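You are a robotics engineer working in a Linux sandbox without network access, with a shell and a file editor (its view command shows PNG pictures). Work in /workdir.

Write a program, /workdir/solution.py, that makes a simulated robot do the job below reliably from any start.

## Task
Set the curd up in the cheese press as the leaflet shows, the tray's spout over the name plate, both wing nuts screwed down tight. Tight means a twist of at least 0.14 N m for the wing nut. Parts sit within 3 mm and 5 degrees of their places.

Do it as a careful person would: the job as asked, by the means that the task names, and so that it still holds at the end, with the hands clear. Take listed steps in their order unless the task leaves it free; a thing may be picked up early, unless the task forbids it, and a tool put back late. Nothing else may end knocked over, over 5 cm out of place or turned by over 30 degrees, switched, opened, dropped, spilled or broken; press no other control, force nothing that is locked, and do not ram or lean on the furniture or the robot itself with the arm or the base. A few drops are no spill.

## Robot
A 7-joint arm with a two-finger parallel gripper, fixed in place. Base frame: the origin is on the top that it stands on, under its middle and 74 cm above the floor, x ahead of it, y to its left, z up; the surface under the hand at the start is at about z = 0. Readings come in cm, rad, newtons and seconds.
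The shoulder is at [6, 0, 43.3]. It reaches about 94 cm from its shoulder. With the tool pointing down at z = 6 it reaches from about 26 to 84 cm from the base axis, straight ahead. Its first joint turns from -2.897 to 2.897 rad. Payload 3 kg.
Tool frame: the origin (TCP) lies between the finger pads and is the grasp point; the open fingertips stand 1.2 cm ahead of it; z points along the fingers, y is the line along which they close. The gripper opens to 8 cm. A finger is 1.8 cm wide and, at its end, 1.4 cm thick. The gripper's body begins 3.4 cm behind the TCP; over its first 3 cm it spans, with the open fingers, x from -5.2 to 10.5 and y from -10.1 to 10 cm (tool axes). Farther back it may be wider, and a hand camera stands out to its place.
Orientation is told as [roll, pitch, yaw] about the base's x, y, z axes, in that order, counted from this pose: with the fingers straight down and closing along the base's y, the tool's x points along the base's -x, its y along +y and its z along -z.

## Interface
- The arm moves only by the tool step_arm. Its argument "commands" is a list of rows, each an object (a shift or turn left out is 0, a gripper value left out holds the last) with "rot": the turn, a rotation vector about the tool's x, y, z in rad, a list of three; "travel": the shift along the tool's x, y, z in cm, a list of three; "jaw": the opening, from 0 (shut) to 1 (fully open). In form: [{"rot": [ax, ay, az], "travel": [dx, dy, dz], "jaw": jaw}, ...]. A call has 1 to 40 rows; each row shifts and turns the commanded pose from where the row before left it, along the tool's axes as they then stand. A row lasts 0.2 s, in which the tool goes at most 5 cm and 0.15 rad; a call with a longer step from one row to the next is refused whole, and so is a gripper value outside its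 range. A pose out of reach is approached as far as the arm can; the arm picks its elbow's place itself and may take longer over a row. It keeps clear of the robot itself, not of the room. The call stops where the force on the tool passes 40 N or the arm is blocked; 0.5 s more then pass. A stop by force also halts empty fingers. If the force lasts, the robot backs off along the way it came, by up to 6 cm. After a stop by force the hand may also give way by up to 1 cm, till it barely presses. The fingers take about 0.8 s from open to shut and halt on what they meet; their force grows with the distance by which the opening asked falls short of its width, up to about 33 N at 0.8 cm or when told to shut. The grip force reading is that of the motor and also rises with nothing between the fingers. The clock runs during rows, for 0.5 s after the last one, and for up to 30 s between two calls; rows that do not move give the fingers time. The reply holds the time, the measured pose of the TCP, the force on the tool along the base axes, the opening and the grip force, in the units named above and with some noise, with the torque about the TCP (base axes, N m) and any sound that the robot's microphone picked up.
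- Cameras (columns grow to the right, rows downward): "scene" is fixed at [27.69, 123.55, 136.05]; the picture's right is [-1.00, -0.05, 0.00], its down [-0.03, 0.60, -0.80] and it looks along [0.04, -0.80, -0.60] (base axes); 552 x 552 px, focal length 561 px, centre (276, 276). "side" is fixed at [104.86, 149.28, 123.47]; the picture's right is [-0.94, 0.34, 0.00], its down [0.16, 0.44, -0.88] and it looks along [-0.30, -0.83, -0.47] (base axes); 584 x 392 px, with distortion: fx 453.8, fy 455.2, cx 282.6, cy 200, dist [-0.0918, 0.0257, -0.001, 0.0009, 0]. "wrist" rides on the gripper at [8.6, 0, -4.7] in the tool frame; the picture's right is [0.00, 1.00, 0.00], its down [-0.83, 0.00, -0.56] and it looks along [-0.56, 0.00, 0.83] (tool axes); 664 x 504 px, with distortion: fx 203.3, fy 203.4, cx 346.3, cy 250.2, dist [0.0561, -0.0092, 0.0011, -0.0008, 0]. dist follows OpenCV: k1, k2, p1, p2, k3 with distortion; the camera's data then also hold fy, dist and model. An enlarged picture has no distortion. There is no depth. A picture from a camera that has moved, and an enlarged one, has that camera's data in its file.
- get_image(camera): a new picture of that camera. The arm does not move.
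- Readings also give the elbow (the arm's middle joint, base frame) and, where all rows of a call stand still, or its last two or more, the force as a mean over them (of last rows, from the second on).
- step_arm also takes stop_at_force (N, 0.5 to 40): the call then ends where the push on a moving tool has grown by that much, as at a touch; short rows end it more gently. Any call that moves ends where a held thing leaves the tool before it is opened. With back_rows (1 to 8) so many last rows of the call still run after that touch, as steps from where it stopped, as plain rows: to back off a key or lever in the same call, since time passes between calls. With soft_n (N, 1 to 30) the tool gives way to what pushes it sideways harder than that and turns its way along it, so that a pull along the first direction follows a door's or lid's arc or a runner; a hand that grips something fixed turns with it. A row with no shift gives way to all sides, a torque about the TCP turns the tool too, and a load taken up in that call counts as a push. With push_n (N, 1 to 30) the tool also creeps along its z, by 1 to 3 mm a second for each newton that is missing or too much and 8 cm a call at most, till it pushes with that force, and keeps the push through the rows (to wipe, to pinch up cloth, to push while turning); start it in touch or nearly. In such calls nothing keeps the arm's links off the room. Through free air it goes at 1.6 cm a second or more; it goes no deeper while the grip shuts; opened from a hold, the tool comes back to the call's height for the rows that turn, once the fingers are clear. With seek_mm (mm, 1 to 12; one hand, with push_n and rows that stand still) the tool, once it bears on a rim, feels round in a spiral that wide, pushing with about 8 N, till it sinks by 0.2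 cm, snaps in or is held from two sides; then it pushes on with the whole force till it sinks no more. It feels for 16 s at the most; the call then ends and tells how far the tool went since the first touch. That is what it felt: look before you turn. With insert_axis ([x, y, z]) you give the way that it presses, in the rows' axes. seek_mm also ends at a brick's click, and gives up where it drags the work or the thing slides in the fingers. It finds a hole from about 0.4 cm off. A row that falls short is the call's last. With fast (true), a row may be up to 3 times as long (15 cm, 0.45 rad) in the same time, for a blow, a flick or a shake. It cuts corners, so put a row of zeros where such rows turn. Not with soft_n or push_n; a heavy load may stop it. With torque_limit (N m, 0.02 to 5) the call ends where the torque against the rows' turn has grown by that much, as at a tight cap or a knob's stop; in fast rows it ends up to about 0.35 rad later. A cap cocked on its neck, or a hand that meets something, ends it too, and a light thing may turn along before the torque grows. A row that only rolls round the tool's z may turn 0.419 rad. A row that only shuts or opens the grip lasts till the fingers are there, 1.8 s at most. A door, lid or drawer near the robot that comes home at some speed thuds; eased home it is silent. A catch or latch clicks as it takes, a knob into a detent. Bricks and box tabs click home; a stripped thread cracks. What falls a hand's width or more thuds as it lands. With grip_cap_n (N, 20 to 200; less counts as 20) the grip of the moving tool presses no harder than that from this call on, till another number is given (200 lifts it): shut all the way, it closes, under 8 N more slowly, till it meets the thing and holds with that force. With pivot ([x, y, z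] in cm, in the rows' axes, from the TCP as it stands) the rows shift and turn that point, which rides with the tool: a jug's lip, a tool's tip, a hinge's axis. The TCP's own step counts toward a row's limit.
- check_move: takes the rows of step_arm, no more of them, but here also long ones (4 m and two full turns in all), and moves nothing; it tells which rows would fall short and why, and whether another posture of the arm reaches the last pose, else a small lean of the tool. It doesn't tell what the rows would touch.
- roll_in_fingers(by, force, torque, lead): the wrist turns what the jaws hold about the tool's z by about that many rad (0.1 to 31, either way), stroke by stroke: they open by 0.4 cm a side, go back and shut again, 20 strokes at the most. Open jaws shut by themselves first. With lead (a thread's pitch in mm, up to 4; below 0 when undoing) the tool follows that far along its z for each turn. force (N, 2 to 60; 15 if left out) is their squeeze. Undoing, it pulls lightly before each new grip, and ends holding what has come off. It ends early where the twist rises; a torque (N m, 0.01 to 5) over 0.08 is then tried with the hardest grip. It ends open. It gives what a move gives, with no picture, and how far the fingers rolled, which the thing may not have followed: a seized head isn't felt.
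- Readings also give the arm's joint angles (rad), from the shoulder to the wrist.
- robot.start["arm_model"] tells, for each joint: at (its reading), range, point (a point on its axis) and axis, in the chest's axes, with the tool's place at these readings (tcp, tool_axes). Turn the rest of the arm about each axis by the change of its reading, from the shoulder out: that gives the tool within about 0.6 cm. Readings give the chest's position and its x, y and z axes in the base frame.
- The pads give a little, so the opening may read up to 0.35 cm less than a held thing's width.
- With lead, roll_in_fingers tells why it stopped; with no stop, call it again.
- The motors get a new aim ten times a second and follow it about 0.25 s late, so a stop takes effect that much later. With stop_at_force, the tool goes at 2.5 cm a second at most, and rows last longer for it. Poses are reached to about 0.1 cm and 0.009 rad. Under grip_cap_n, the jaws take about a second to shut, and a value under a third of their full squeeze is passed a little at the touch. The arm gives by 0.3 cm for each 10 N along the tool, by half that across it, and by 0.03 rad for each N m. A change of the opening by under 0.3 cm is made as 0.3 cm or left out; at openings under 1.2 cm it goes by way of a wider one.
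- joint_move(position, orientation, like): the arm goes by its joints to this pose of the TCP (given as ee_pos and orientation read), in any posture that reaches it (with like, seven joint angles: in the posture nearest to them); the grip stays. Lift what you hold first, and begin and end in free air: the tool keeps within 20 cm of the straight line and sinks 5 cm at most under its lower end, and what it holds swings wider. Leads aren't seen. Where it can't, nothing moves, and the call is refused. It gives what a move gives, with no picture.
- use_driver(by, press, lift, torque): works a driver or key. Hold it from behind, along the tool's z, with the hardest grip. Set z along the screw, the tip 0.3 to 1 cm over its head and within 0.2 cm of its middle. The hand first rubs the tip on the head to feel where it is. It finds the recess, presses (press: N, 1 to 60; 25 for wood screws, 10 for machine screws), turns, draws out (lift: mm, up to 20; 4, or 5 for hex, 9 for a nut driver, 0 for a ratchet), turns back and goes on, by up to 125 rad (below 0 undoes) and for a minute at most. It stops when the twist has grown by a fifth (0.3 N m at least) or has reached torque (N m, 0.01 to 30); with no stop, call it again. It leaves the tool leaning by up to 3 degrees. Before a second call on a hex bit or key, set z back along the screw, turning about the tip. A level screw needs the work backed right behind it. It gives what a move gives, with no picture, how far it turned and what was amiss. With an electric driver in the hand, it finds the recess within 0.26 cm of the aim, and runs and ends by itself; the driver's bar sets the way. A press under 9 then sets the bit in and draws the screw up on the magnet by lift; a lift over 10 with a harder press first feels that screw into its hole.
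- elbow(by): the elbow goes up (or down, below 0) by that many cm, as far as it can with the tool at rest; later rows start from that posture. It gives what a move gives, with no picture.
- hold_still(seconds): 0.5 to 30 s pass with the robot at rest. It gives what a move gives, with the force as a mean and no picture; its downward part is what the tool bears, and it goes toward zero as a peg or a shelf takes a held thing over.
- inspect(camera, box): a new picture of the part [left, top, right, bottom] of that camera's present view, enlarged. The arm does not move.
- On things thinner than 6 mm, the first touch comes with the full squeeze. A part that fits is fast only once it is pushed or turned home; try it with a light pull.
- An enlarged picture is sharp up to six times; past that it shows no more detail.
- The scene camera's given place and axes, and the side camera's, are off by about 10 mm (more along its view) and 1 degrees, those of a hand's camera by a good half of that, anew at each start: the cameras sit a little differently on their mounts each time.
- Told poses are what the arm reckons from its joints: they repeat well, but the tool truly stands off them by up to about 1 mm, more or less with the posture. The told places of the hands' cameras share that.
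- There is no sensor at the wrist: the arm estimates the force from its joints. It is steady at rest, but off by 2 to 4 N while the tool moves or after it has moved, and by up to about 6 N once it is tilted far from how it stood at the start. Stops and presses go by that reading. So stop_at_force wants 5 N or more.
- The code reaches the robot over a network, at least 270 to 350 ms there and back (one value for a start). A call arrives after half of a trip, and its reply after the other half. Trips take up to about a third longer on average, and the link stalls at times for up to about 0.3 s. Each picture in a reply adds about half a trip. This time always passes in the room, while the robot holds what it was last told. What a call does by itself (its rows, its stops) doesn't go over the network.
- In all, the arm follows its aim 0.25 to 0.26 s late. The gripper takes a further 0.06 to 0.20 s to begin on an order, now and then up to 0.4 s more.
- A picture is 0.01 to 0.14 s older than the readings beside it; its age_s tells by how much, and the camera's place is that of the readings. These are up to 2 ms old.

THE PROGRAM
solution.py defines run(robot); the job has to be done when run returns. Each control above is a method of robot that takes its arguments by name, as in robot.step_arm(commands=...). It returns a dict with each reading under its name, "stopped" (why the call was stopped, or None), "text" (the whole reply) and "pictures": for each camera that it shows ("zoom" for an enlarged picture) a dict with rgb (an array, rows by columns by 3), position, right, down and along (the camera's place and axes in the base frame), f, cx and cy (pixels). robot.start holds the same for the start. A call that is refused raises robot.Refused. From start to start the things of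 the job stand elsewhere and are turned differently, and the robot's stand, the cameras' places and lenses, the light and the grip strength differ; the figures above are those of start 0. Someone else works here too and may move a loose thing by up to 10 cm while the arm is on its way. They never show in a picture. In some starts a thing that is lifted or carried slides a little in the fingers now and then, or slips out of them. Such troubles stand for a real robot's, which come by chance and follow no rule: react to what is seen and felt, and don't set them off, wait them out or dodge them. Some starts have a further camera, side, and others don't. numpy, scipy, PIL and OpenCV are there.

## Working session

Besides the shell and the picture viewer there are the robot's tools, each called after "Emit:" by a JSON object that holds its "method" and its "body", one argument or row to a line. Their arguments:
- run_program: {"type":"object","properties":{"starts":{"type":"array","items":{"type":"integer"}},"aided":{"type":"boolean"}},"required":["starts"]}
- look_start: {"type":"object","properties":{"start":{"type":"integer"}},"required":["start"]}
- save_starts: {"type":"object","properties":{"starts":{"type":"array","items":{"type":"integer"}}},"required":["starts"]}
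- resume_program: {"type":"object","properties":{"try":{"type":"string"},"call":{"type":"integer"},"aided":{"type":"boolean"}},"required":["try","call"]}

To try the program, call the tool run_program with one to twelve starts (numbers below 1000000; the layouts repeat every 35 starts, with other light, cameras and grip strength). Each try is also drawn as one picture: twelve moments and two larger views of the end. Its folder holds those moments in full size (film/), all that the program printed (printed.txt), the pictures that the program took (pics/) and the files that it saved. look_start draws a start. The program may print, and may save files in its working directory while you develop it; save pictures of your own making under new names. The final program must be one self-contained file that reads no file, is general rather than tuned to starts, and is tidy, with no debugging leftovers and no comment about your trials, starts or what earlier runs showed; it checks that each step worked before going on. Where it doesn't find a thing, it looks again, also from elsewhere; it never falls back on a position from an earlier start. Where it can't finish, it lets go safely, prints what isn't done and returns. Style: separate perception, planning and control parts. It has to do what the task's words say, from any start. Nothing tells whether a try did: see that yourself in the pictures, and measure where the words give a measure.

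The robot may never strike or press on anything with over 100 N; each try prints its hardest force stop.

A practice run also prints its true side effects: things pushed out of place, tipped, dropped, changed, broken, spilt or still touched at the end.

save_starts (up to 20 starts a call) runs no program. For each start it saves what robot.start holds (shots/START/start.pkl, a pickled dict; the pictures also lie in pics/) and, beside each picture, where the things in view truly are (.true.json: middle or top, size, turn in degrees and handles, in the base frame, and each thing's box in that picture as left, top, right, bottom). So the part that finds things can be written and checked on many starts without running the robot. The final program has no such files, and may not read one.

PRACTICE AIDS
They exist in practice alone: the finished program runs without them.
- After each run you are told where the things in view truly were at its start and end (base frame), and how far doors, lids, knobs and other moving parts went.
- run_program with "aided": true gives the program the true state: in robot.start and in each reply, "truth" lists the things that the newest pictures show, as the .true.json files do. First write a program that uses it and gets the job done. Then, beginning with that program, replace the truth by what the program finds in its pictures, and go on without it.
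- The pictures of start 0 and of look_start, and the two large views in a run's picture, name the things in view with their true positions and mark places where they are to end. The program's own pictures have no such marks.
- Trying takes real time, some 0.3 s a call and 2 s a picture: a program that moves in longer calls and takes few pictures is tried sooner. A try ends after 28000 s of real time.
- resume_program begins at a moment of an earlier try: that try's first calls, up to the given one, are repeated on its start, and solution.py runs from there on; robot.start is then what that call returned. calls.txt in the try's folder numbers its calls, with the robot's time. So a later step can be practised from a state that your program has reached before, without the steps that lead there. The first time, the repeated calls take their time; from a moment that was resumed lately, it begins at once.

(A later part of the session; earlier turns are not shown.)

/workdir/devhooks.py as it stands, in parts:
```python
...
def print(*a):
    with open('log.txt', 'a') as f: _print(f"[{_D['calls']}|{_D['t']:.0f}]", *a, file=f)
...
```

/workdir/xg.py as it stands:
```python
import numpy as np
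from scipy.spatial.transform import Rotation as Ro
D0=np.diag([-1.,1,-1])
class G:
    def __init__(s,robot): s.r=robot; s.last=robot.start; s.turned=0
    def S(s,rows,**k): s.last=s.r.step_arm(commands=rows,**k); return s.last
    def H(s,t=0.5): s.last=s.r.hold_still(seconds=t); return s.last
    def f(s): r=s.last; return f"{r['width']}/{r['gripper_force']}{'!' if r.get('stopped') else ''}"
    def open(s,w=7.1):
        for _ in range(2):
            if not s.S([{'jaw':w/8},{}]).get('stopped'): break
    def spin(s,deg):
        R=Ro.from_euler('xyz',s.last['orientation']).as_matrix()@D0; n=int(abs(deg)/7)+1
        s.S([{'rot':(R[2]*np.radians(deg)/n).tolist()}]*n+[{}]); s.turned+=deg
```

Emit:
{"method": "resume_program", "body": {
  "try": "runs/051_start108",
  "call": 69
}}

```text
start 108: the program ran to its end; ended at 346 s after 154 calls; force stops 0; side effects: cp curd broken; cp curd is still touched; picture: runs/064_start108/film.png
truly, at the start (base frame, cm): whey tray middle [30.8, 66.5, 2.3], turned -90.0 degrees; drained curd middle [25.6, 77.1, 3.6], turned 42.0 degrees; cheese mould middle [6.6, 62.8, 4.5], turned 90.0 degrees; follower disc middle [3.2, 72.8, 2.2], turned 53.0 degrees; pressure block middle [35.4, 15.8, 2.6], turned -19.0 degrees; press crossbar middle [7.2, 44.5, 1.9], turned 100.0 degrees; press spring middle [35.4, 49.1, 2.6], turned -40.0 degrees; thick washer middle [25.0, 29.5, 2.3], turned -90.0 degrees; press spring middle [28.6, 31.5, 2.6], turned -147.0 degrees; wing nut middle [18.0, 61.4, 2.1], turned -147.0 degrees; wing nut middle [17.1, 21.7, 2.1], turned -166.0 degrees; yellow t-shirt middle [50.8, 30.5, 3.2], its own corners (two of the hem, then the upper outer ends) [[44.7, 30.2, 0.2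], [50.1, 30.7, 0.1], [54.2, 20.4, 0.1], [45.8, 38.3, 0.1]], the middle of its top edge [59.1, 29.6, 0.3], 19% lying open; cheese press bed middle [24.0, 46.5, 9.7], turned -90.0 degrees; cheese press leaflet middle [50.9, 64.5, 13.3], turned -89.0 degrees; grey dairy board middle [22.0, 46.5, 1.3], turned -90.0 degrees; folded green t-shirt middle [49.5, -2.0, 3.1], turned 91.0 degrees
truly, at the end (base frame, cm): whey tray middle [22.8, 46.5, 4.8], turned -90.0 degrees; drained curd middle [25.6, 76.3, 3.6], turned 39.0 degrees; cheese mould middle [6.6, 62.8, 4.5], turned 90.0 degrees; follower disc middle [3.1, 72.8, 2.2], turned 54.0 degrees; pressure block middle [35.4, 15.8, 2.6], turned -19.0 degrees; press crossbar middle [7.2, 44.5, 1.9], turned 100.0 degrees; press spring middle [35.4, 49.1, 2.6], turned -40.0 degrees; thick washer middle [25.0, 29.5, 2.3], turned -90.0 degrees; press spring middle [28.6, 31.5, 2.6], turned -147.0 degrees; wing nut middle [18.2, 61.5, 2.0], turned -147.0 degrees; wing nut middle [17.4, 21.7, 2.0], turned -166.0 degrees; cheese press leaflet middle [50.9, 64.5, 13.3], turned -89.0 degrees; cheese press bed middle [24.0, 46.5, 9.7], turned -90.0 degrees; grey dairy board middle [22.0, 46.5, 1.3], turned -90.0 degrees
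0 B 6.4 [(5.09, 0.1), (5.15, 2.4), (5.15, 2.6), (5.15, 2.0), (5.15, 2.1), (5.15, 2.1)] 3.3 turned 0
0 B 6.8 [(4.94, 4.0), (4.93, 3.2), (4.93, 3.6), (4.93, 2.9), (4.93, 3.7), (4.93, 3.5)] 2.5 turned -40
0 A 7.1 [(4.53, 11.7), (5.14, 1.5), (5.14, 1.7), (5.14, 2.1)] 1.8 turned -80
0 B 8 [(5.15, 8.0), (5.47, 0.0), (4.5, 11.7), (4.99, 2.0), (5.14, 1.9), (5.14, 1.5)] 1.8 turned -120
1 B 6.4 [(4.53, 12.6), (4.58, 0.8), (4.61, 2.1), (4.61, 2.6), (4.61, 2.9), (4.62, 2.8)] 1.7 turned -160
('A', 6.2) 5.02 5.09
('A', 6.4) 4.93 4.99
('A', 6.6) 5.14 5.15
('A', 6.8) 5.09 5.14
('A', 7.1) 0.00 5.09
('A', 8) 4.96 5.10
('B', 6.2) 4.99 5.10
('B', 6.4) 0.00 0.00
('B', 6.6) 4.98 5.07
('B', 6.8) 0.00 5.09
('B', 7.1) 5.12 5.14
('B', 8) 0.00 5.10
```

```bash
cd /workdir; cat xg.py - > solution.py <<'E'
def run(robot):
    g=G(robot); w=5.2
    def firm():
        R=[g.H() for _ in range(6)]; return R[-1]['width'], round(float(np.mean([r['gripper_force'] for r in R[1:]])),2)
    for k in range(6):
        g.S([{'jaw':w/8},{},{},{}],grip_cap_n=20); print(g.f(),firm()); g.open()
    print('deliberate second orders in touch')
    for k in range(6):
        g.S([{'jaw':(w+0.37)/8},{},{},{}],grip_cap_n=20); a=g.f(); g.H(1.5)
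        g.S([{'jaw':w/8},{},{},{}],grip_cap_n=20); print(a,g.f(),firm()); g.open()
E
```

```text
(no output)
```

Emit:
{"method": "resume_program", "body": {
  "try": "runs/051_start195",
  "call": 110
}}

```text
start 195: the program ran to its end; ended at 401 s after 108 calls; force stops 0; side effects: none; picture: runs/065_start195/film.png
truly, at the start (base frame, cm): whey tray middle [40.8, 36.5, 2.3], turned -90.0 degrees; drained curd middle [26.3, 35.3, 3.6], turned 52.0 degrees; cheese mould middle [14.8, 33.1, 4.3], turned -112.0 degrees; follower disc middle [16.5, 52.9, 2.2], turned -66.0 degrees; pressure block middle [44.7, -15.9, 2.6], turned -12.0 degrees; press crossbar middle [20.5, 16.5, 1.9], turned -90.0 degrees; press spring middle [44.9, 4.5, 2.6], turned -173.0 degrees; thick washer middle [35.0, -0.5, 2.3], turned -90.0 degrees; press spring middle [44.9, -0.7, 2.6], turned -48.0 degrees; thick washer middle [35.0, -7.5, 2.3], turned -90.0 degrees; wing nut middle [15.5, 19.1, 1.2], turned 82.0 degrees; yellow t-shirt middle [60.8, 0.5, 3.2], its own corners (two of the hem, then the upper outer ends) [[54.7, 0.2, 0.2], [60.1, 0.8, 0.1], [64.2, -9.6, 0.1], [55.8, 8.3, 0.1]], the middle of its top edge [69.1, -0.4, 0.3], 19% lying open; folded green t-shirt middle [59.5, -32.0, 3.1], turned 91.0 degrees; cheese press bed middle [34.0, 16.5, 9.7], turned -90.0 degrees; folded blue t-shirt middle [58.5, -32.4, 1.0], turned 89.0 degrees; grey dairy board middle [32.0, 16.5, 1.3], turned -90.0 degrees
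truly, at the end (base frame, cm): whey tray middle [32.8, 16.5, 4.8], turned -90.0 degrees; drained curd middle [26.3, 35.2, 3.6], turned 52.0 degrees; cheese mould middle [14.8, 33.1, 4.3], turned -112.0 degrees; follower disc middle [16.5, 53.0, 2.2], turned -66.0 degrees; press crossbar middle [20.5, 16.5, 1.9], turned -90.0 degrees; press spring middle [44.9, 4.5, 2.6], turned -173.0 degrees; wing nut middle [15.5, 19.1, 1.2], turned 81.0 degrees; grey dairy board middle [32.0, 16.5, 1.3], turned -90.0 degrees; cheese press bed middle [34.0, 16.5, 9.7], turned -90.0 degrees; small gift board middle [24.0, 63.5, -16.9], turned -90.0 degrees; cheese press leaflet middle [62.8, 34.4, 13.3], turned -87.0 degrees
5.25/2.5 (5.25, 2.82)
5.25/2.0 (5.25, 2.88)
5.25/2.4 (5.25, 2.98)
5.28/2.9 (5.25, 2.68)
5.25/3.4 (5.25, 3.0)
5.02/4.7! (5.22, 1.38)
deliberate second orders in touch
5.6/0.1 4.48/9.2! (5.25, 1.06)
5.63/0.0 5.12/2.1! (5.12, 1.72)
5.6/0.0 4.48/9.0! (5.22, 1.14)
5.5/0.1 5.06/1.5! (5.06, 1.84)
5.57/0.1 5.22/1.2! (5.18, 1.4)
5.6/0.1 4.93/2.9! (5.18, 1.32)
```

Emit:
{"method": "resume_program", "body": {
  "try": "runs/051_start110",
  "call": 74
}}

```text
start 110: the program ran to its end; ended at 311 s after 108 calls; force stops 0; side effects: none; picture: runs/066_start110/film.png
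truly, at the start (base frame, cm): whey tray middle [30.8, 66.5, 2.3], turned -90.0 degrees; drained curd middle [24.1, 76.7, 3.6], turned -76.0 degrees; cheese mould middle [16.9, 64.2, 4.5], turned -117.0 degrees; follower disc middle [5.4, 71.5, 2.7], turned -139.0 degrees; pressure block middle [42.3, 13.7, 1.4], turned 48.0 degrees; press crossbar middle [7.9, 42.4, 1.9], turned -77.0 degrees; press spring middle [34.2, 41.6, 2.6], turned 122.0 degrees; thick washer middle [25.0, 29.5, 2.3], turned -90.0 degrees; press spring middle [21.7, 30.1, 2.6], turned 84.0 degrees; thick washer middle [25.0, 22.5, 2.3], turned -90.0 degrees; wing nut middle [30.9, 21.2, 2.1], turned 169.0 degrees; wing nut middle [15.5, 20.5, 2.3], turned -90.0 degrees; cheese press bed middle [24.0, 46.5, 9.7], turned -90.0 degrees
truly, at the end (base frame, cm): whey tray middle [22.9, 46.5, 4.8], turned -90.0 degrees; drained curd middle [23.9, 76.8, 3.6], turned -73.0 degrees; cheese mould middle [16.9, 64.2, 4.5], turned -117.0 degrees; follower disc middle [5.2, 71.5, 2.6], turned -139.0 degrees; pressure block middle [42.3, 13.7, 1.4], turned 48.0 degrees; press crossbar middle [7.9, 42.4, 1.9], turned -77.0 degrees; thick washer middle [25.0, 29.5, 2.3], turned -90.0 degrees; press spring middle [21.7, 30.1, 2.6], turned 84.0 degrees; thick washer middle [25.0, 22.5, 2.3], turned -90.0 degrees; wing nut middle [31.2, 21.1, 2.0], turned 169.0 degrees; wing nut middle [15.5, 20.5, 2.3], turned -90.0 degrees; cheese press leaflet middle [50.9, 67.9, 13.3], turned -92.0 degrees; cheese press bed middle [24.0, 46.5, 9.7], turned -90.0 degrees; grey dairy board middle [22.0, 46.5, 1.3], turned -90.0 degrees
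5.16/3.5! (5.16, 3.44)
5.2/2.8! (5.2, 3.14)
5.14/2.9! (5.14, 3.44)
5.14/2.9! (5.14, 3.48)
5.14/3.3! (5.14, 3.46)
5.14/3.1! (5.12, 3.38)
deliberate second orders in touch
5.56/0.6! 5.2/2.9! (5.22, 2.76)
5.42/1.7 5.2/2.6! (5.2, 2.9)
5.42/1.0 5.2/3.0! (5.2, 2.96)
5.42/1.0 5.18/2.8! (5.18, 2.96)
5.54/1.3! 5.24/0.2! (5.22, 1.72)
5.52/0.0 4.88/3.4! (5.2, 1.6)
```

```bash
cd /workdir && wc -l src/*.py && cat build.py && cat src/e_arm.py
```

```text
   380 src/a_geometry.py
   166 src/b_shapes.py
   202 src/b_z_kinds.py
   209 src/c_view.py
   441 src/d_search.py
   174 src/e_arm.py
   514 src/f_plan.py
   373 src/g_control.py
   317 src/h_job.py
   102 src/h_screw.py
   145 src/i_run.py
  3023 total
import sys,glob
s=''.join(open(f).read() for f in sorted(glob.glob('/workdir/src/[a-z]_*.py')))
a=sys.argv[1:]
if a[:1]!=['final']:
    s+=open('/workdir/devhooks.py').read()+f"RESUME = {('/workdir/'+a[0]) if a and a[0]!='-' else None!r}\n"
    if len(a)>1: s+=open(a[1]).read()
compile(s,'solution.py','exec'); open('/workdir/solution.py','w').write(s); print(s.count('\n'),'lines')


# ======================================================================================
# Planning: what the arm reaches and which way it goes
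# ======================================================================================

FLANGE_BACK, WRIST_OFFSET, LINK_RADIUS = 20.7, 8.8, 6.2
EASY_SPAN, ROOMY_SPAN, FULL_STRETCH = (24.0, 69.0), 30.0, 71.3
LEVEL = 2.5
SWEEP_STEP = np.array([0.02, 0.02, 0.03, 0.03, 0.06, 0.06, 0.1])


def spin(axes, angles):
    """Rotation matrices about one axis for many angles."""
    k = np.cross(np.eye(3), axes)
    return (np.eye(3) + np.sin(angles)[:, None, None] * k
            + (1 - np.cos(angles))[:, None, None] * (k @ k))


class Kinematics:
    def __init__(self, start):
        model = start["arm_model"]
        chest = Pose(start["chest position"], np.array(start["chest axes"]).T)
        self.zero = np.array(model["at"])
        self.low, self.high = np.array(model["range"]).T
        self.points = chest(model["point"])
        self.axes = unit(np.array(model["axis"]) @ chest.R.T)
        self.tool = chest @ Pose(model["tcp"], np.array(model["tool_axes"]).T)
        self.shoulder = self.points[0]

    def forward(self, joints):
        """For rows of joint angles: joint points, joint axes, tool places and tool axes."""
        R, t = np.tile(np.eye(3), (len(joints), 1, 1)), np.zeros((len(joints), 3))
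        points, axes = [], []
        for i, (point, axis) in enumerate(zip(self.points, self.axes)):
            points.append(R @ point + t)
            axes.append(R @ axis)
            R = R @ spin(axis, joints[:, i] - self.zero[i])
            t = points[-1] - R @ point
        return np.stack(points, 1), np.stack(axes, 1), R @ self.tool.p + t, R @ self.tool.R

    def tools_at(self, postures):
        return [Pose(*pose) for pose in zip(*self.forward(postures)[2:])]

    def tool_at(self, joints):
        return self.tools_at(joints[None])[0]

    def azimuth(self, place):
        return np.arctan2(*(place - self.shoulder)[1::-1])

    def first_guess(self, pose):
        """A posture with the elbow up that faces a pose and has the hand rolled like it."""
        azimuth = self.azimuth(pose.p)
        relative = turn(-Z * azimuth) @ pose.R @ FINGERS_DOWN
        roll = rotvec(swing(Z, relative[:, 2]).T @ relative)[2]
        return azimuth, 0.3, 0.1, 2.1, 0, 0.75, 135 * DEG - (roll + 135 * DEG) % (2 * np.pi)

    def wrist(self, pose):
        """Where the wrist stands from the shoulder, with the elbow up."""
        flange = pose.p - FLANGE_BACK * pose.axis - self.shoulder
        inward = -unit(np.r_[flange[:2], 0]) - 0.3 * Z * (pose.axis[:2] @ unit(flange[:2]))
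        return flange + WRIST_OFFSET * unit(inward - pose.axis * (inward @ pose.axis))

    def wrist_span(self, pose):
        return np.linalg.norm(self.wrist(pose))

    def within_span(self, pose, least, most):
        """The pose, moved level toward or away from the shoulder till the arm reaches it."""
        for _ in range(3):
            wrist = self.wrist(pose)
            span, level = np.linalg.norm(wrist), wrist * (1, 1, 0)
            if least <= span <= most:
                break
            radius = np.sqrt(max(np.clip(span, least, most) ** 2 - wrist[2] ** 2, 0))
            pose = pose.shifted(radius * unit(level) - level)
        return pose

    def solve(self, poses, near=None, swivels=True):
        """Joint angles for each pose, and its strain: 0 if easy, infinite out of reach.

        They lie close to the postures near, or else have the elbow as high as the limits allow.
        An arm that may not swivel keeps the angle of its third joint, and comes as near as it can.
        """
        places, frames = np.array([p.p for p in poses]), np.array([p.R for p in poses])
        first = [self.first_guess(p) for p in poses] if near is None else near
        joints = np.broadcast_to(first, (len(poses), 7))
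        free_steps, stride = (22, 0.4) if near is None else (0, 0.15)
        scale, low, high = np.r_[np.ones(3), np.full(3, 25.0)], self.low + 0.03, self.high - 0.03
        for step in range(32):
            points, axes, tcp, R = self.forward(joints)
            miss = scale * np.c_[places - tcp, rotvec(frames @ R.transpose(0, 2, 1))]
            J = (scale * np.concatenate([np.cross(axes, tcp[:, None] - points), axes], 2))
            pull = np.einsum("nij,nj->ni", J, miss)
            J[((joints >= high) & (pull > 0)) | ((joints <= low) & (pull < 0))] = 0
            J[:, 2] *= swivels
            inverse = J @ np.linalg.inv(J.transpose(0, 2, 1) @ J + 2.0 * np.eye(6))
            wish = self._crowding(joints) * -1.5
            wish[:, 2] -= 0.3 * joints[:, 2]
            wish *= step < free_steps
            left = miss - np.einsum("nij,ni->nj", J, wish)
            change = wish + np.einsum("nij,nj->ni", inverse, left)
            change /= np.maximum(1, np.abs(change).max(1, keepdims=True) / stride)
            joints = np.clip(joints + change, low, high)
        swivel = np.abs(joints[:, 2] * np.sin(joints[:, 1]))
        strain = (swivel + 0.3 * np.abs(joints[:, 2]) + 6 * (self._crowding(joints) ** 2).sum(1)
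                  + 12 * np.abs(joints[:, 2]) * np.maximum(0.35 - np.abs(joints[:, 5]), 0)
                  + 3 * np.maximum(joints[:, 3] - 2.8, 0) + 40 * np.maximum(joints[:, 3] - 2.95, 0)
                  + 2 * np.maximum(1.0 - joints[:, 3], 0) + 4 * np.maximum(-joints[:, 5], 0))
        strain[(np.linalg.norm(miss, axis=1) > 0.15) | (joints[:, 3] < 0.68)
               | (np.abs(joints[:, 2]) > 1.3)] = np.inf
        return joints, strain

    def _crowding(self, joints):
        crowding = (np.maximum(joints - (self.high - 0.45), 0)
                    + np.minimum(joints - (self.low + 0.45), 0))
        crowding[:, 3] = 0
        return crowding

    def posture_for(self, pose, then=None):
        """The posture for a pose; if it can be, one from which the arm goes straight on to then."""
        if then:
            joints = self.solve([pose], self.solve([then])[0][0])[0][0]
            if pose.apart_from(self.tool_at(joints)) < 0.15:
                return joints
        return self.solve([pose])[0][0]

    def lifted(self, pose, rises, aside):
        """The pose raised by some amounts, stepping aside at first and as the arm's span asks."""
        span = self.wrist_span(pose)
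        return [self.within_span(pose.shifted(rise * Z + min(rise / LEVEL, 1) * aside),
                                 min(span + 0.3 * rise, EASY_SPAN[0]), max(span, EASY_SPAN[1]))
                for rise in rises]

    def column(self, pose, joints, rises, aside):
        """Postures for the lifted pose in which the elbow comes up, even if the hand must turn."""
        near = np.tile(joints, (len(rises), 1))
        near[:, 2] *= np.clip(1 - rises / 15, 0, 1)
        return self.solve(self.lifted(pose, rises, aside), near, swivels=False)[0]

    def link_balls(self, joints):
        """Centres of balls, LINK_RADIUS wide, that cover the forearm and wrist."""
        points, axes, _, _ = self.forward(joints)
        elbow, wrist, side = points[:, 3], points[:, 5], axes[:, 5]
        balls = [wrist + s * (elbow - wrist) + d * side
                 for s in (0, 0.15, 0.3, 0.5, 0.75, 1) for d in (0, 6.5 * (s < 0.6))]
        return np.stack(balls, 1)


def straight(start, end, step=1.0, turn_step=0.1):
    """Poses along the straight way from start (left out) to end."""
    twist = end.twist_from(start)
    count = int(np.ceil(max(np.linalg.norm(twist[:3]) / step,
                            np.linalg.norm(twist[3:]) / turn_step, 1e-6)))
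    return [start.nudged(twist * (i + 1) / count) for i in range(count)]


def sweep(start, end):
    """Postures, about 1.5 cm apart at the hand, while the joints turn evenly from start to end."""
    return np.linspace(start, end, 2 + int(np.abs((end - start) / SWEEP_STEP).max()))


def swept(postures):
    """The postures passed, after the first, on sweeps from each of some postures to the next."""
    return np.vstack([sweep(*ends)[1:] for ends in zip(postures, postures[1:])] or postures)


def thinned(postures, clear):
    """The postures after the first, less those that a short or a clear sweep can skip."""
    here, *rest = postures
    while rest:
        last = next((k for k in range(len(rest) - 1, 0, -1)
                     if np.abs(rest[k] - here).max() < 0.2 or clear(here, rest[k])), 0)
        here, *rest = rest[last:]
        yield here
```

```bash
cd /workdir && cat src/h_job.py
```

```text
# ======================================================================================
# Control: handling the parts
# ======================================================================================

SOFT_SQUEEZE, SOFT_HOLD = 0.7, 2.4
NUDGES = [(0, 0), (0, 0), (0.17, 0), (-0.17, 0), (0, 0.17), (0, -0.17), (0.33, 0), (-0.33, 0)]


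class Handler(Rover):
    def hover_over(self, part, tool, opening):
        """The pose from which the fingers go straight to a grip, with their tips over the part."""
        out = self.planner.way_out(tool)
        depth = (part.corners @ out).max() - (tool(finger_points(opening)) @ out).min()
        return self.kinematics.within_span(tool.shifted(out * max(depth + 2, 4)), 0, FULL_STRETCH)

    def pick_up(self, kind, pick, views):
        """Takes a part as planned; tells False if that has to be planned anew."""
        arm, scene, grip = self.arm, self.scene, pick.grip
        part = Part(kind, pick.part)
        hover = self.hover_over(part, pick.tool, grip.opening)
        arm.set_jaws(grip.opening)
        try:
            self.travel(hover, pick.tool)
        except NoWay:
            return False
        if not arm.reaches([pick.tool]):
            self.planner.unreached.append(pick.tool)
            return False
        shift = self.last_look(part, pick, views)
        if shift is None:
            return False
        tool, hover = pick.tool.nudged(shift), hover.nudged(shift)
        arm.settle(hover, 0.1)
        out = unit(hover.p - tool.p)
        touched = arm.feel(tool.shifted(0.6 * out), GENTLE, 7) or arm.feel(tool, CREEP, 6)
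        if touched and (arm.tool.p - tool.p) @ out > 0.3:
            arm.follow([hover], 1.0)
            self.planner.unreached.append(pick.tool)
            raise Setback(f"the fingers met something on their way to the {kind.name}")
        if not self.close_on(kind, grip.width):
            arm.set_jaws(grip.opening)
            arm.follow([hover], 1.0)
            if kind.soft:
                return False
            raise Setback(f"the fingers did not close on the {kind.name} as they should")
        scene.loose = scene.others(part)
        return self.lift(part, grip, hover)

    def last_look(self, part, pick, views):
        """The twist that brings a grip true, or None if the part lies otherwise than planned."""
        scene = self.scene
        view, screens = self.look(padded(part, 1.5)), scene.screens + scene.others(part)
        if view.shows(part.pose(part.shape.skin), screens).mean() < 0.2:
            return np.zeros(6)
        seen = sharpened(part, [view, *views], scene.ground, screens, 0.25)[1]
        seen = fit(seen, [view], narrowing(0.2), slack(0.2, 0.01, 0.1, 1), screens)
        if (likeness(seen, [view], screens, 0.4) < 0.6 * SURE
                and support(seen, [view], screens, 0.4) < 1.3 * SURE):
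            self.planner.unreached.append(pick.tool)
            raise Setback(f"the {part.kind.name} has gone from under the hand")
        shift = (seen.pose @ pick.grip.tool).twist_from(pick.tool)
        if (abs(shift[2]) < 0.25 and np.linalg.norm(shift[:2]) < 0.5
                and angle(seen.pose.axis, part.pose.axis) < 0.14):
            return shift * (1, 1, 0, 0, 0, 1)
        scene.loose = scene.others(part) + [seen]
        views.append(view)
        return None

    def close_on(self, kind, width):
        """Shuts the fingers on a part; tells whether they hold it as they should.

        A soft part gets a single order, as the jaws may begin an order with a hard push. Where
        that dents it the grip is slack, and the next one goes across it another way.
        """
        arm, dents = self.arm, self.planner.dents
        if kind.soft:
            arm.send([{"jaw": (width - SOFT_SQUEEZE) / FULL_OPENING}, {}, {}, {}])
            dents.append(arm.tool.R[:, 1])
            firm = arm.steady_grip_force() > SOFT_HOLD - 0.25 * max(0, len(dents) - 3)
        else:
            arm.set_jaws(0.0)
            firm = -0.45 < arm.width - width < 0.35
        self.grip_width = arm.width
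        return firm

    def lift(self, part, grip, hover):
        """Lifts a part that the fingers have shut on; a soft one that slides is put back."""
        arm, tool, kind = self.arm, self.arm.tool, part.kind
        self.note_held(part.placed(grip.tool.inv()))
        if kind.soft and abs(grip.tool.R[1, 1]) > 0.9:
            self.held.shape = Squashed(kind.shape, (arm.width + 0.05) / grip.width)
        gripped, way = self.held, hover.p - tool.p
        aside = self.planner.drawing_out(part, way)
        if aside.any():
            arm.follow([tool.shifted(0.1 * Z), tool.shifted(0.1 * Z + aside)], GENTLE)
        if (all(arm.feel(tool.shifted(aside + unit(way)), GENTLE, 15) for _ in range(2))
                or arm.follow([hover.shifted(aside)], 1.2)):
            self.check_hold()
            self.let_go(grip)
            raise Setback(f"the {kind.name} was not lifted")
        self.look_in_hand()
        slide = np.linalg.norm(self.held.middle - gripped.middle)
        if kind.soft and slide > 0.4 + 0.2 * len(self.planner.dents):
            self.set_down(tool, part.corners[:, 2].min())
        return self.held is not None

    def look_in_hand(self, beside=np.zeros((0, 3))):
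        """Notes how the held part sits between the pads now, and gives the view."""
        self.check_hold()
        expected = self.held.placed(self.arm.tool @ self.held.pose)
        view = self.look(np.vstack([padded(expected, 1.0), beside]))
        score, part = in_hand(expected.placed(view.tool @ self.held.pose), view)
        if score > 0.3:
            self.held = part.placed(view.tool.inv() @ part.pose)
        return view

    @property
    def grip(self):
        squash = SOFT_SQUEEZE * self.held.kind.soft
        return Grip(self.held.pose.inv(), self.arm.width + squash, 0.0, True)

    def let_go(self, grip):
        """Opens the fingers and draws them away; gives the part as it was when let go."""
        arm = self.arm
        part = Part(self.held.kind, arm.tool @ self.held.pose)
        arm.set_jaws(grip.release)
        self.note_held(None)
        arm.follow([self.hover_over(part, arm.tool, grip.release)], 1.2)
        return part

    def set_down(self, tool, level):
        """Lowers the held part to a level, with the tool near a pose, and notes it as loose."""
        arm = self.arm
        lowest = (tool @ self.held.pose)(self.held.shape.corners)[:, 2].min()
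        tool = tool.shifted(Z * max(level + 0.06 - lowest, -0.1))
        if not arm.feel(tool.shifted(0.7 * Z), GENTLE, 6):
            arm.feel(tool, CREEP, 6)
        part = self.let_go(self.grip)
        self.scene.loose.append(part)
        return part

    def put_aside(self, upright, avoided=()):
        """Sets the held part down on a free spot of the board."""
        part = self.held.placed(self.arm.tool @ self.held.pose)
        put = self.planner.laying_down(part, self.grip, upright, avoided)
        self.travel(put.tool and put.tool.shifted(3 * Z), put.tool)
        self.look_in_hand()
        return self.set_down(put.tool, BOARD_TOP)

    def guide_for(self, step):
        """The body by which a step's part is lined up, and how far a fit may move it."""
        scene = self.scene
        top = scene.press.pose @ Pose([step.side * POST_X, 0, POST_TOP])
        if step.side or step.kind is CROSSBAR_KIND:
            return Body(POST_TIP if step.side else POST_PAIR, top), slack(0.2, 0.015, 0.1, 0.15)
        below = {FOLLOWER_KIND: MOULD_KIND, BLOCK_KIND: FOLLOWER_KIND}.get(step.kind)
        if below:
            return next(p for p in scene.stack if p.kind is below), slack(0.2, 0.03, 0.3, 1)
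        return scene.press, slack(0.1, 0.02, 0.05, 0.4)

    def sight_seat(self, step):
        """With the part in hand over its seat, measures both; gives the seat's pose."""
        guide, leeway = self.guide_for(step)
        seat = seat_of(step, self.scene.press)
        view = self.look_in_hand(padded(guide, 0.7) if guide.shape is not POST_TIP
                                 else around(guide.pose.p - 0.7 * Z, 1.3))
        screens = [self.held.placed(view.tool @ self.held.pose)] + [
            body for body in self.scene.stack if body.shape is not guide.shape]
        shifts = [0 * X] + [0.2 * R[0] for R in yaws(6)] * (guide.shape in (POST_TIP, POST_PAIR))
        found = [refit(guide.placed(guide.pose.shifted(shift)), [view], (0.4, 0.15), leeway,
                       screens, 0.15) for shift in shifts]
        score, seen = max(found, key=lambda find: find[0] * np.exp(
            -4 * np.sum((find[1].pose.p - guide.pose.p) ** 2)))
        if score < max(0.2, 0.45 - 0.08 * self.setbacks):
            raise Setback("the seat is not seen where it was")
        if guide.shape is PRESS:
            self.scene.press = seen
        place = seen.pose.p
        if isinstance(guide, Part):
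            # This guide has play itself: the aim leans toward the bed's middle and draws it there.
            place = place + np.clip((seat.p - place) / 2, -0.08, 0.08)
        return Pose(np.r_[place[:2], seat.p[2]],
                    seen.pose.R if guide.shape in (PRESS, POST_PAIR) else seat.R)

    def squared_to(self, seat):
        """The tool's pose that has the held part upright on a seat, turned as little as may be."""
        kind, R = self.held.kind, self.arm.tool.R @ self.held.pose.R
        if kind in (TRAY_KIND, CROSSBAR_KIND):
            R = max(seat.R @ yaws(kind.turns), key=lambda other: np.sum(other * R))
        return Pose(seat.p, swing(R[:, 2], Z) @ R) @ self.held.pose.inv()

    def insert(self, step):
        """Brings the held part down its guide onto its seat, and lets it go."""
        for _ in range(4):
            put = self.planner.insertion(step, self.grip)
            if not put.tool:
                break
            with contextlib.suppress(NoWay):
                if self.seat_from(step, put):
                    return self.let_go(self.grip)
            self.planner.unreached.append(put.tool)
        raise Setback(f"the {step.kind.name} does not go onto its seat")

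    def seat_from(self, step, put):
        """Tries to seat the held part with the hand as planned; tells whether it sits."""
        arm, kind, jams = self.arm, step.kind, 0
        entry, drop = kind.entry - kind.seat, put.part.p[2] - seat_of(step, self.scene.press).p[2]
        to_lookout = min(self.planner.lookouts(step),
                         key=lambda by: self.planner.posture_cost([put.tool.shifted(by)])[0])
        self.travel(put.tool.shifted(to_lookout - drop * Z), put.tool)
        for tries, nudge in enumerate(NUDGES):
            seat = self.sight_seat(step)
            if arm.miss(self.squared_to(seat).shifted(to_lookout)) > 0.35:
                arm.settle(self.squared_to(seat).shifted(to_lookout), 0.1)
                seat = self.sight_seat(step)
            tool = self.squared_to(seat)
            across = unit(tool.R[:, 1] * (1, 1, 0))
            aim = tool.shifted(nudge[0] * np.cross(Z, across) + nudge[1] * across)
            arm.settle(aim.shifted(Z * to_lookout[2]), 0.5)
            if self.lower(aim, entry, drop) and (kind is not NUT_KIND or self.start_thread()):
                return True
            height, part = arm.tool.p[2] - tool.p[2], arm.tool @ self.held.pose
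            arm.follow([self.squared_to(part.shifted(Z * max(rise - height, 0)))
                        for rise in (entry + 0.3, to_lookout[2])], 1.0)
            arm.settle(self.squared_to(seat).shifted(to_lookout), 0.3)
            jams += kind is SPRING_KIND and height < entry - 0.8
            if jams > 1:
                raise Setback("the spring sits askew in the fingers")
            if tries and height > entry + 0.8:
                break
        return False

    def lower(self, tool, entry, drop):
        """Lowers the hand to drop over a pose, past a guide's entry; tells if it got there.

        It creeps all the way, since whatever a part strikes may rest on the curd.
        """
        arm, kind = self.arm, self.held.kind
        enough = drop + kind.proud

        def height():
            return arm.tool.p[2] - tool.p[2]

        def sink(goal):
            """A touch that comes twice at one height is real, and the way past it is felt for."""
            while height() > goal:
                before = height()
                if not arm.feel(arm.tool.shifted((goal - before) * Z), CREEP, 6):
                    break
                self.check_hold()
                if height() < enough:
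                    return False
                if height() > before - 0.08:
                    if not level() or height() > kind.seeks_below:
                        return False
                    arm.seek_down()
                    if height() > before - 0.25 or height() < enough:
                        return False
            return True

        def level():
            """A crossbar that rests on a post swings between the pads, with no force to tell."""
            if kind is CROSSBAR_KIND:
                self.look_in_hand()
            return kind is not CROSSBAR_KIND or angle(arm.tool.R @ self.held.pose.axis, Z) < 2 * DEG

        if not arm.feel(tool.shifted((entry + 0.6) * Z), CREEP, 6):
            arm.settle(tool.shifted((entry + 0.6) * Z))
            if all(sink(entry - by) and level() for by in (0.55, 1.1) if kind is CROSSBAR_KIND):
                sink(drop - 0.08)
        self.check_hold()
        return height() < enough

    def start_thread(self):
        """Turns the held nut on the post's tip, and tells whether a light pull finds it fast."""
        arm, nut = self.arm, self.arm.tool(self.held.pose.p)
        turns = np.linspace(0, STARTING_TURN, 15)[1:]
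        arm.follow([turned_about(nut, arm.tool, -by) for by in turns], push_n=5, torque_limit=0.7)
        fast = arm.feel(arm.tool.shifted(0.6 * Z), CREEP, 7)
        self.check_hold()
        return bool(fast)

    def look_at_seat(self, step, rotation):
        """(likeness, part, views) for what shows on a step's seat, from two sides."""
        scene, kind = self.scene, step.kind
        ideal = Part(kind, Pose(seat_of(step, scene.press).p, swing(rotation[:, 2], Z) @ rotation))
        views = self.look_from_two_sides(around(ideal.middle + kind.shape.middle[2] * Z, 0.4),
                                         12 + 1.2 * kind.shape.reach, padded(ideal, 1.2), 0.5)

        def fits(rises):
            spins = yaws(8, np.pi) if kind is NUT_KIND else yaws(1)
            return [refit(ideal.placed(ideal.pose.shifted(rise * Z)).turned(R), views,
                          (0.5, 0.25, 0.12), slack(0.3, 0.2, 3, 8), scene.screens, 0.2)
                    for rise in rises for R in spins]

        found = fits((0, -0.5) if kind is NUT_KIND else (0, 0.3, 1.2))
        if best(found)[0] < SURE:
            found += fits(np.arange(1.9, kind.entry - kind.seat + 0.4, 0.7))
        seen = best(found)[1]
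        if kind is TRAY_KIND:
            seen = by_its_spout(seen, views, scene.screens)[1]
        return likeness(seen, views, scene.screens, 0.2, give=0.1), seen, views

    def check_seat(self, step, rotation, least=0.25):
        """Notes the part that shows on a seat as seated, or as loose; gives it and the views."""
        score, part, views = self.look_at_seat(step, rotation)
        if score < least:
            raise Setback(f"no {step.kind.name} is seen on its seat")
        if not sits_in_place(step, part, self.scene.press):
            self.measure_press()
        if sits_in_place(step, part, self.scene.press):
            self.scene.note_seated(step, part)
        else:
            self.scene.loose = self.scene.others(part) + [part]
        return part, views
```

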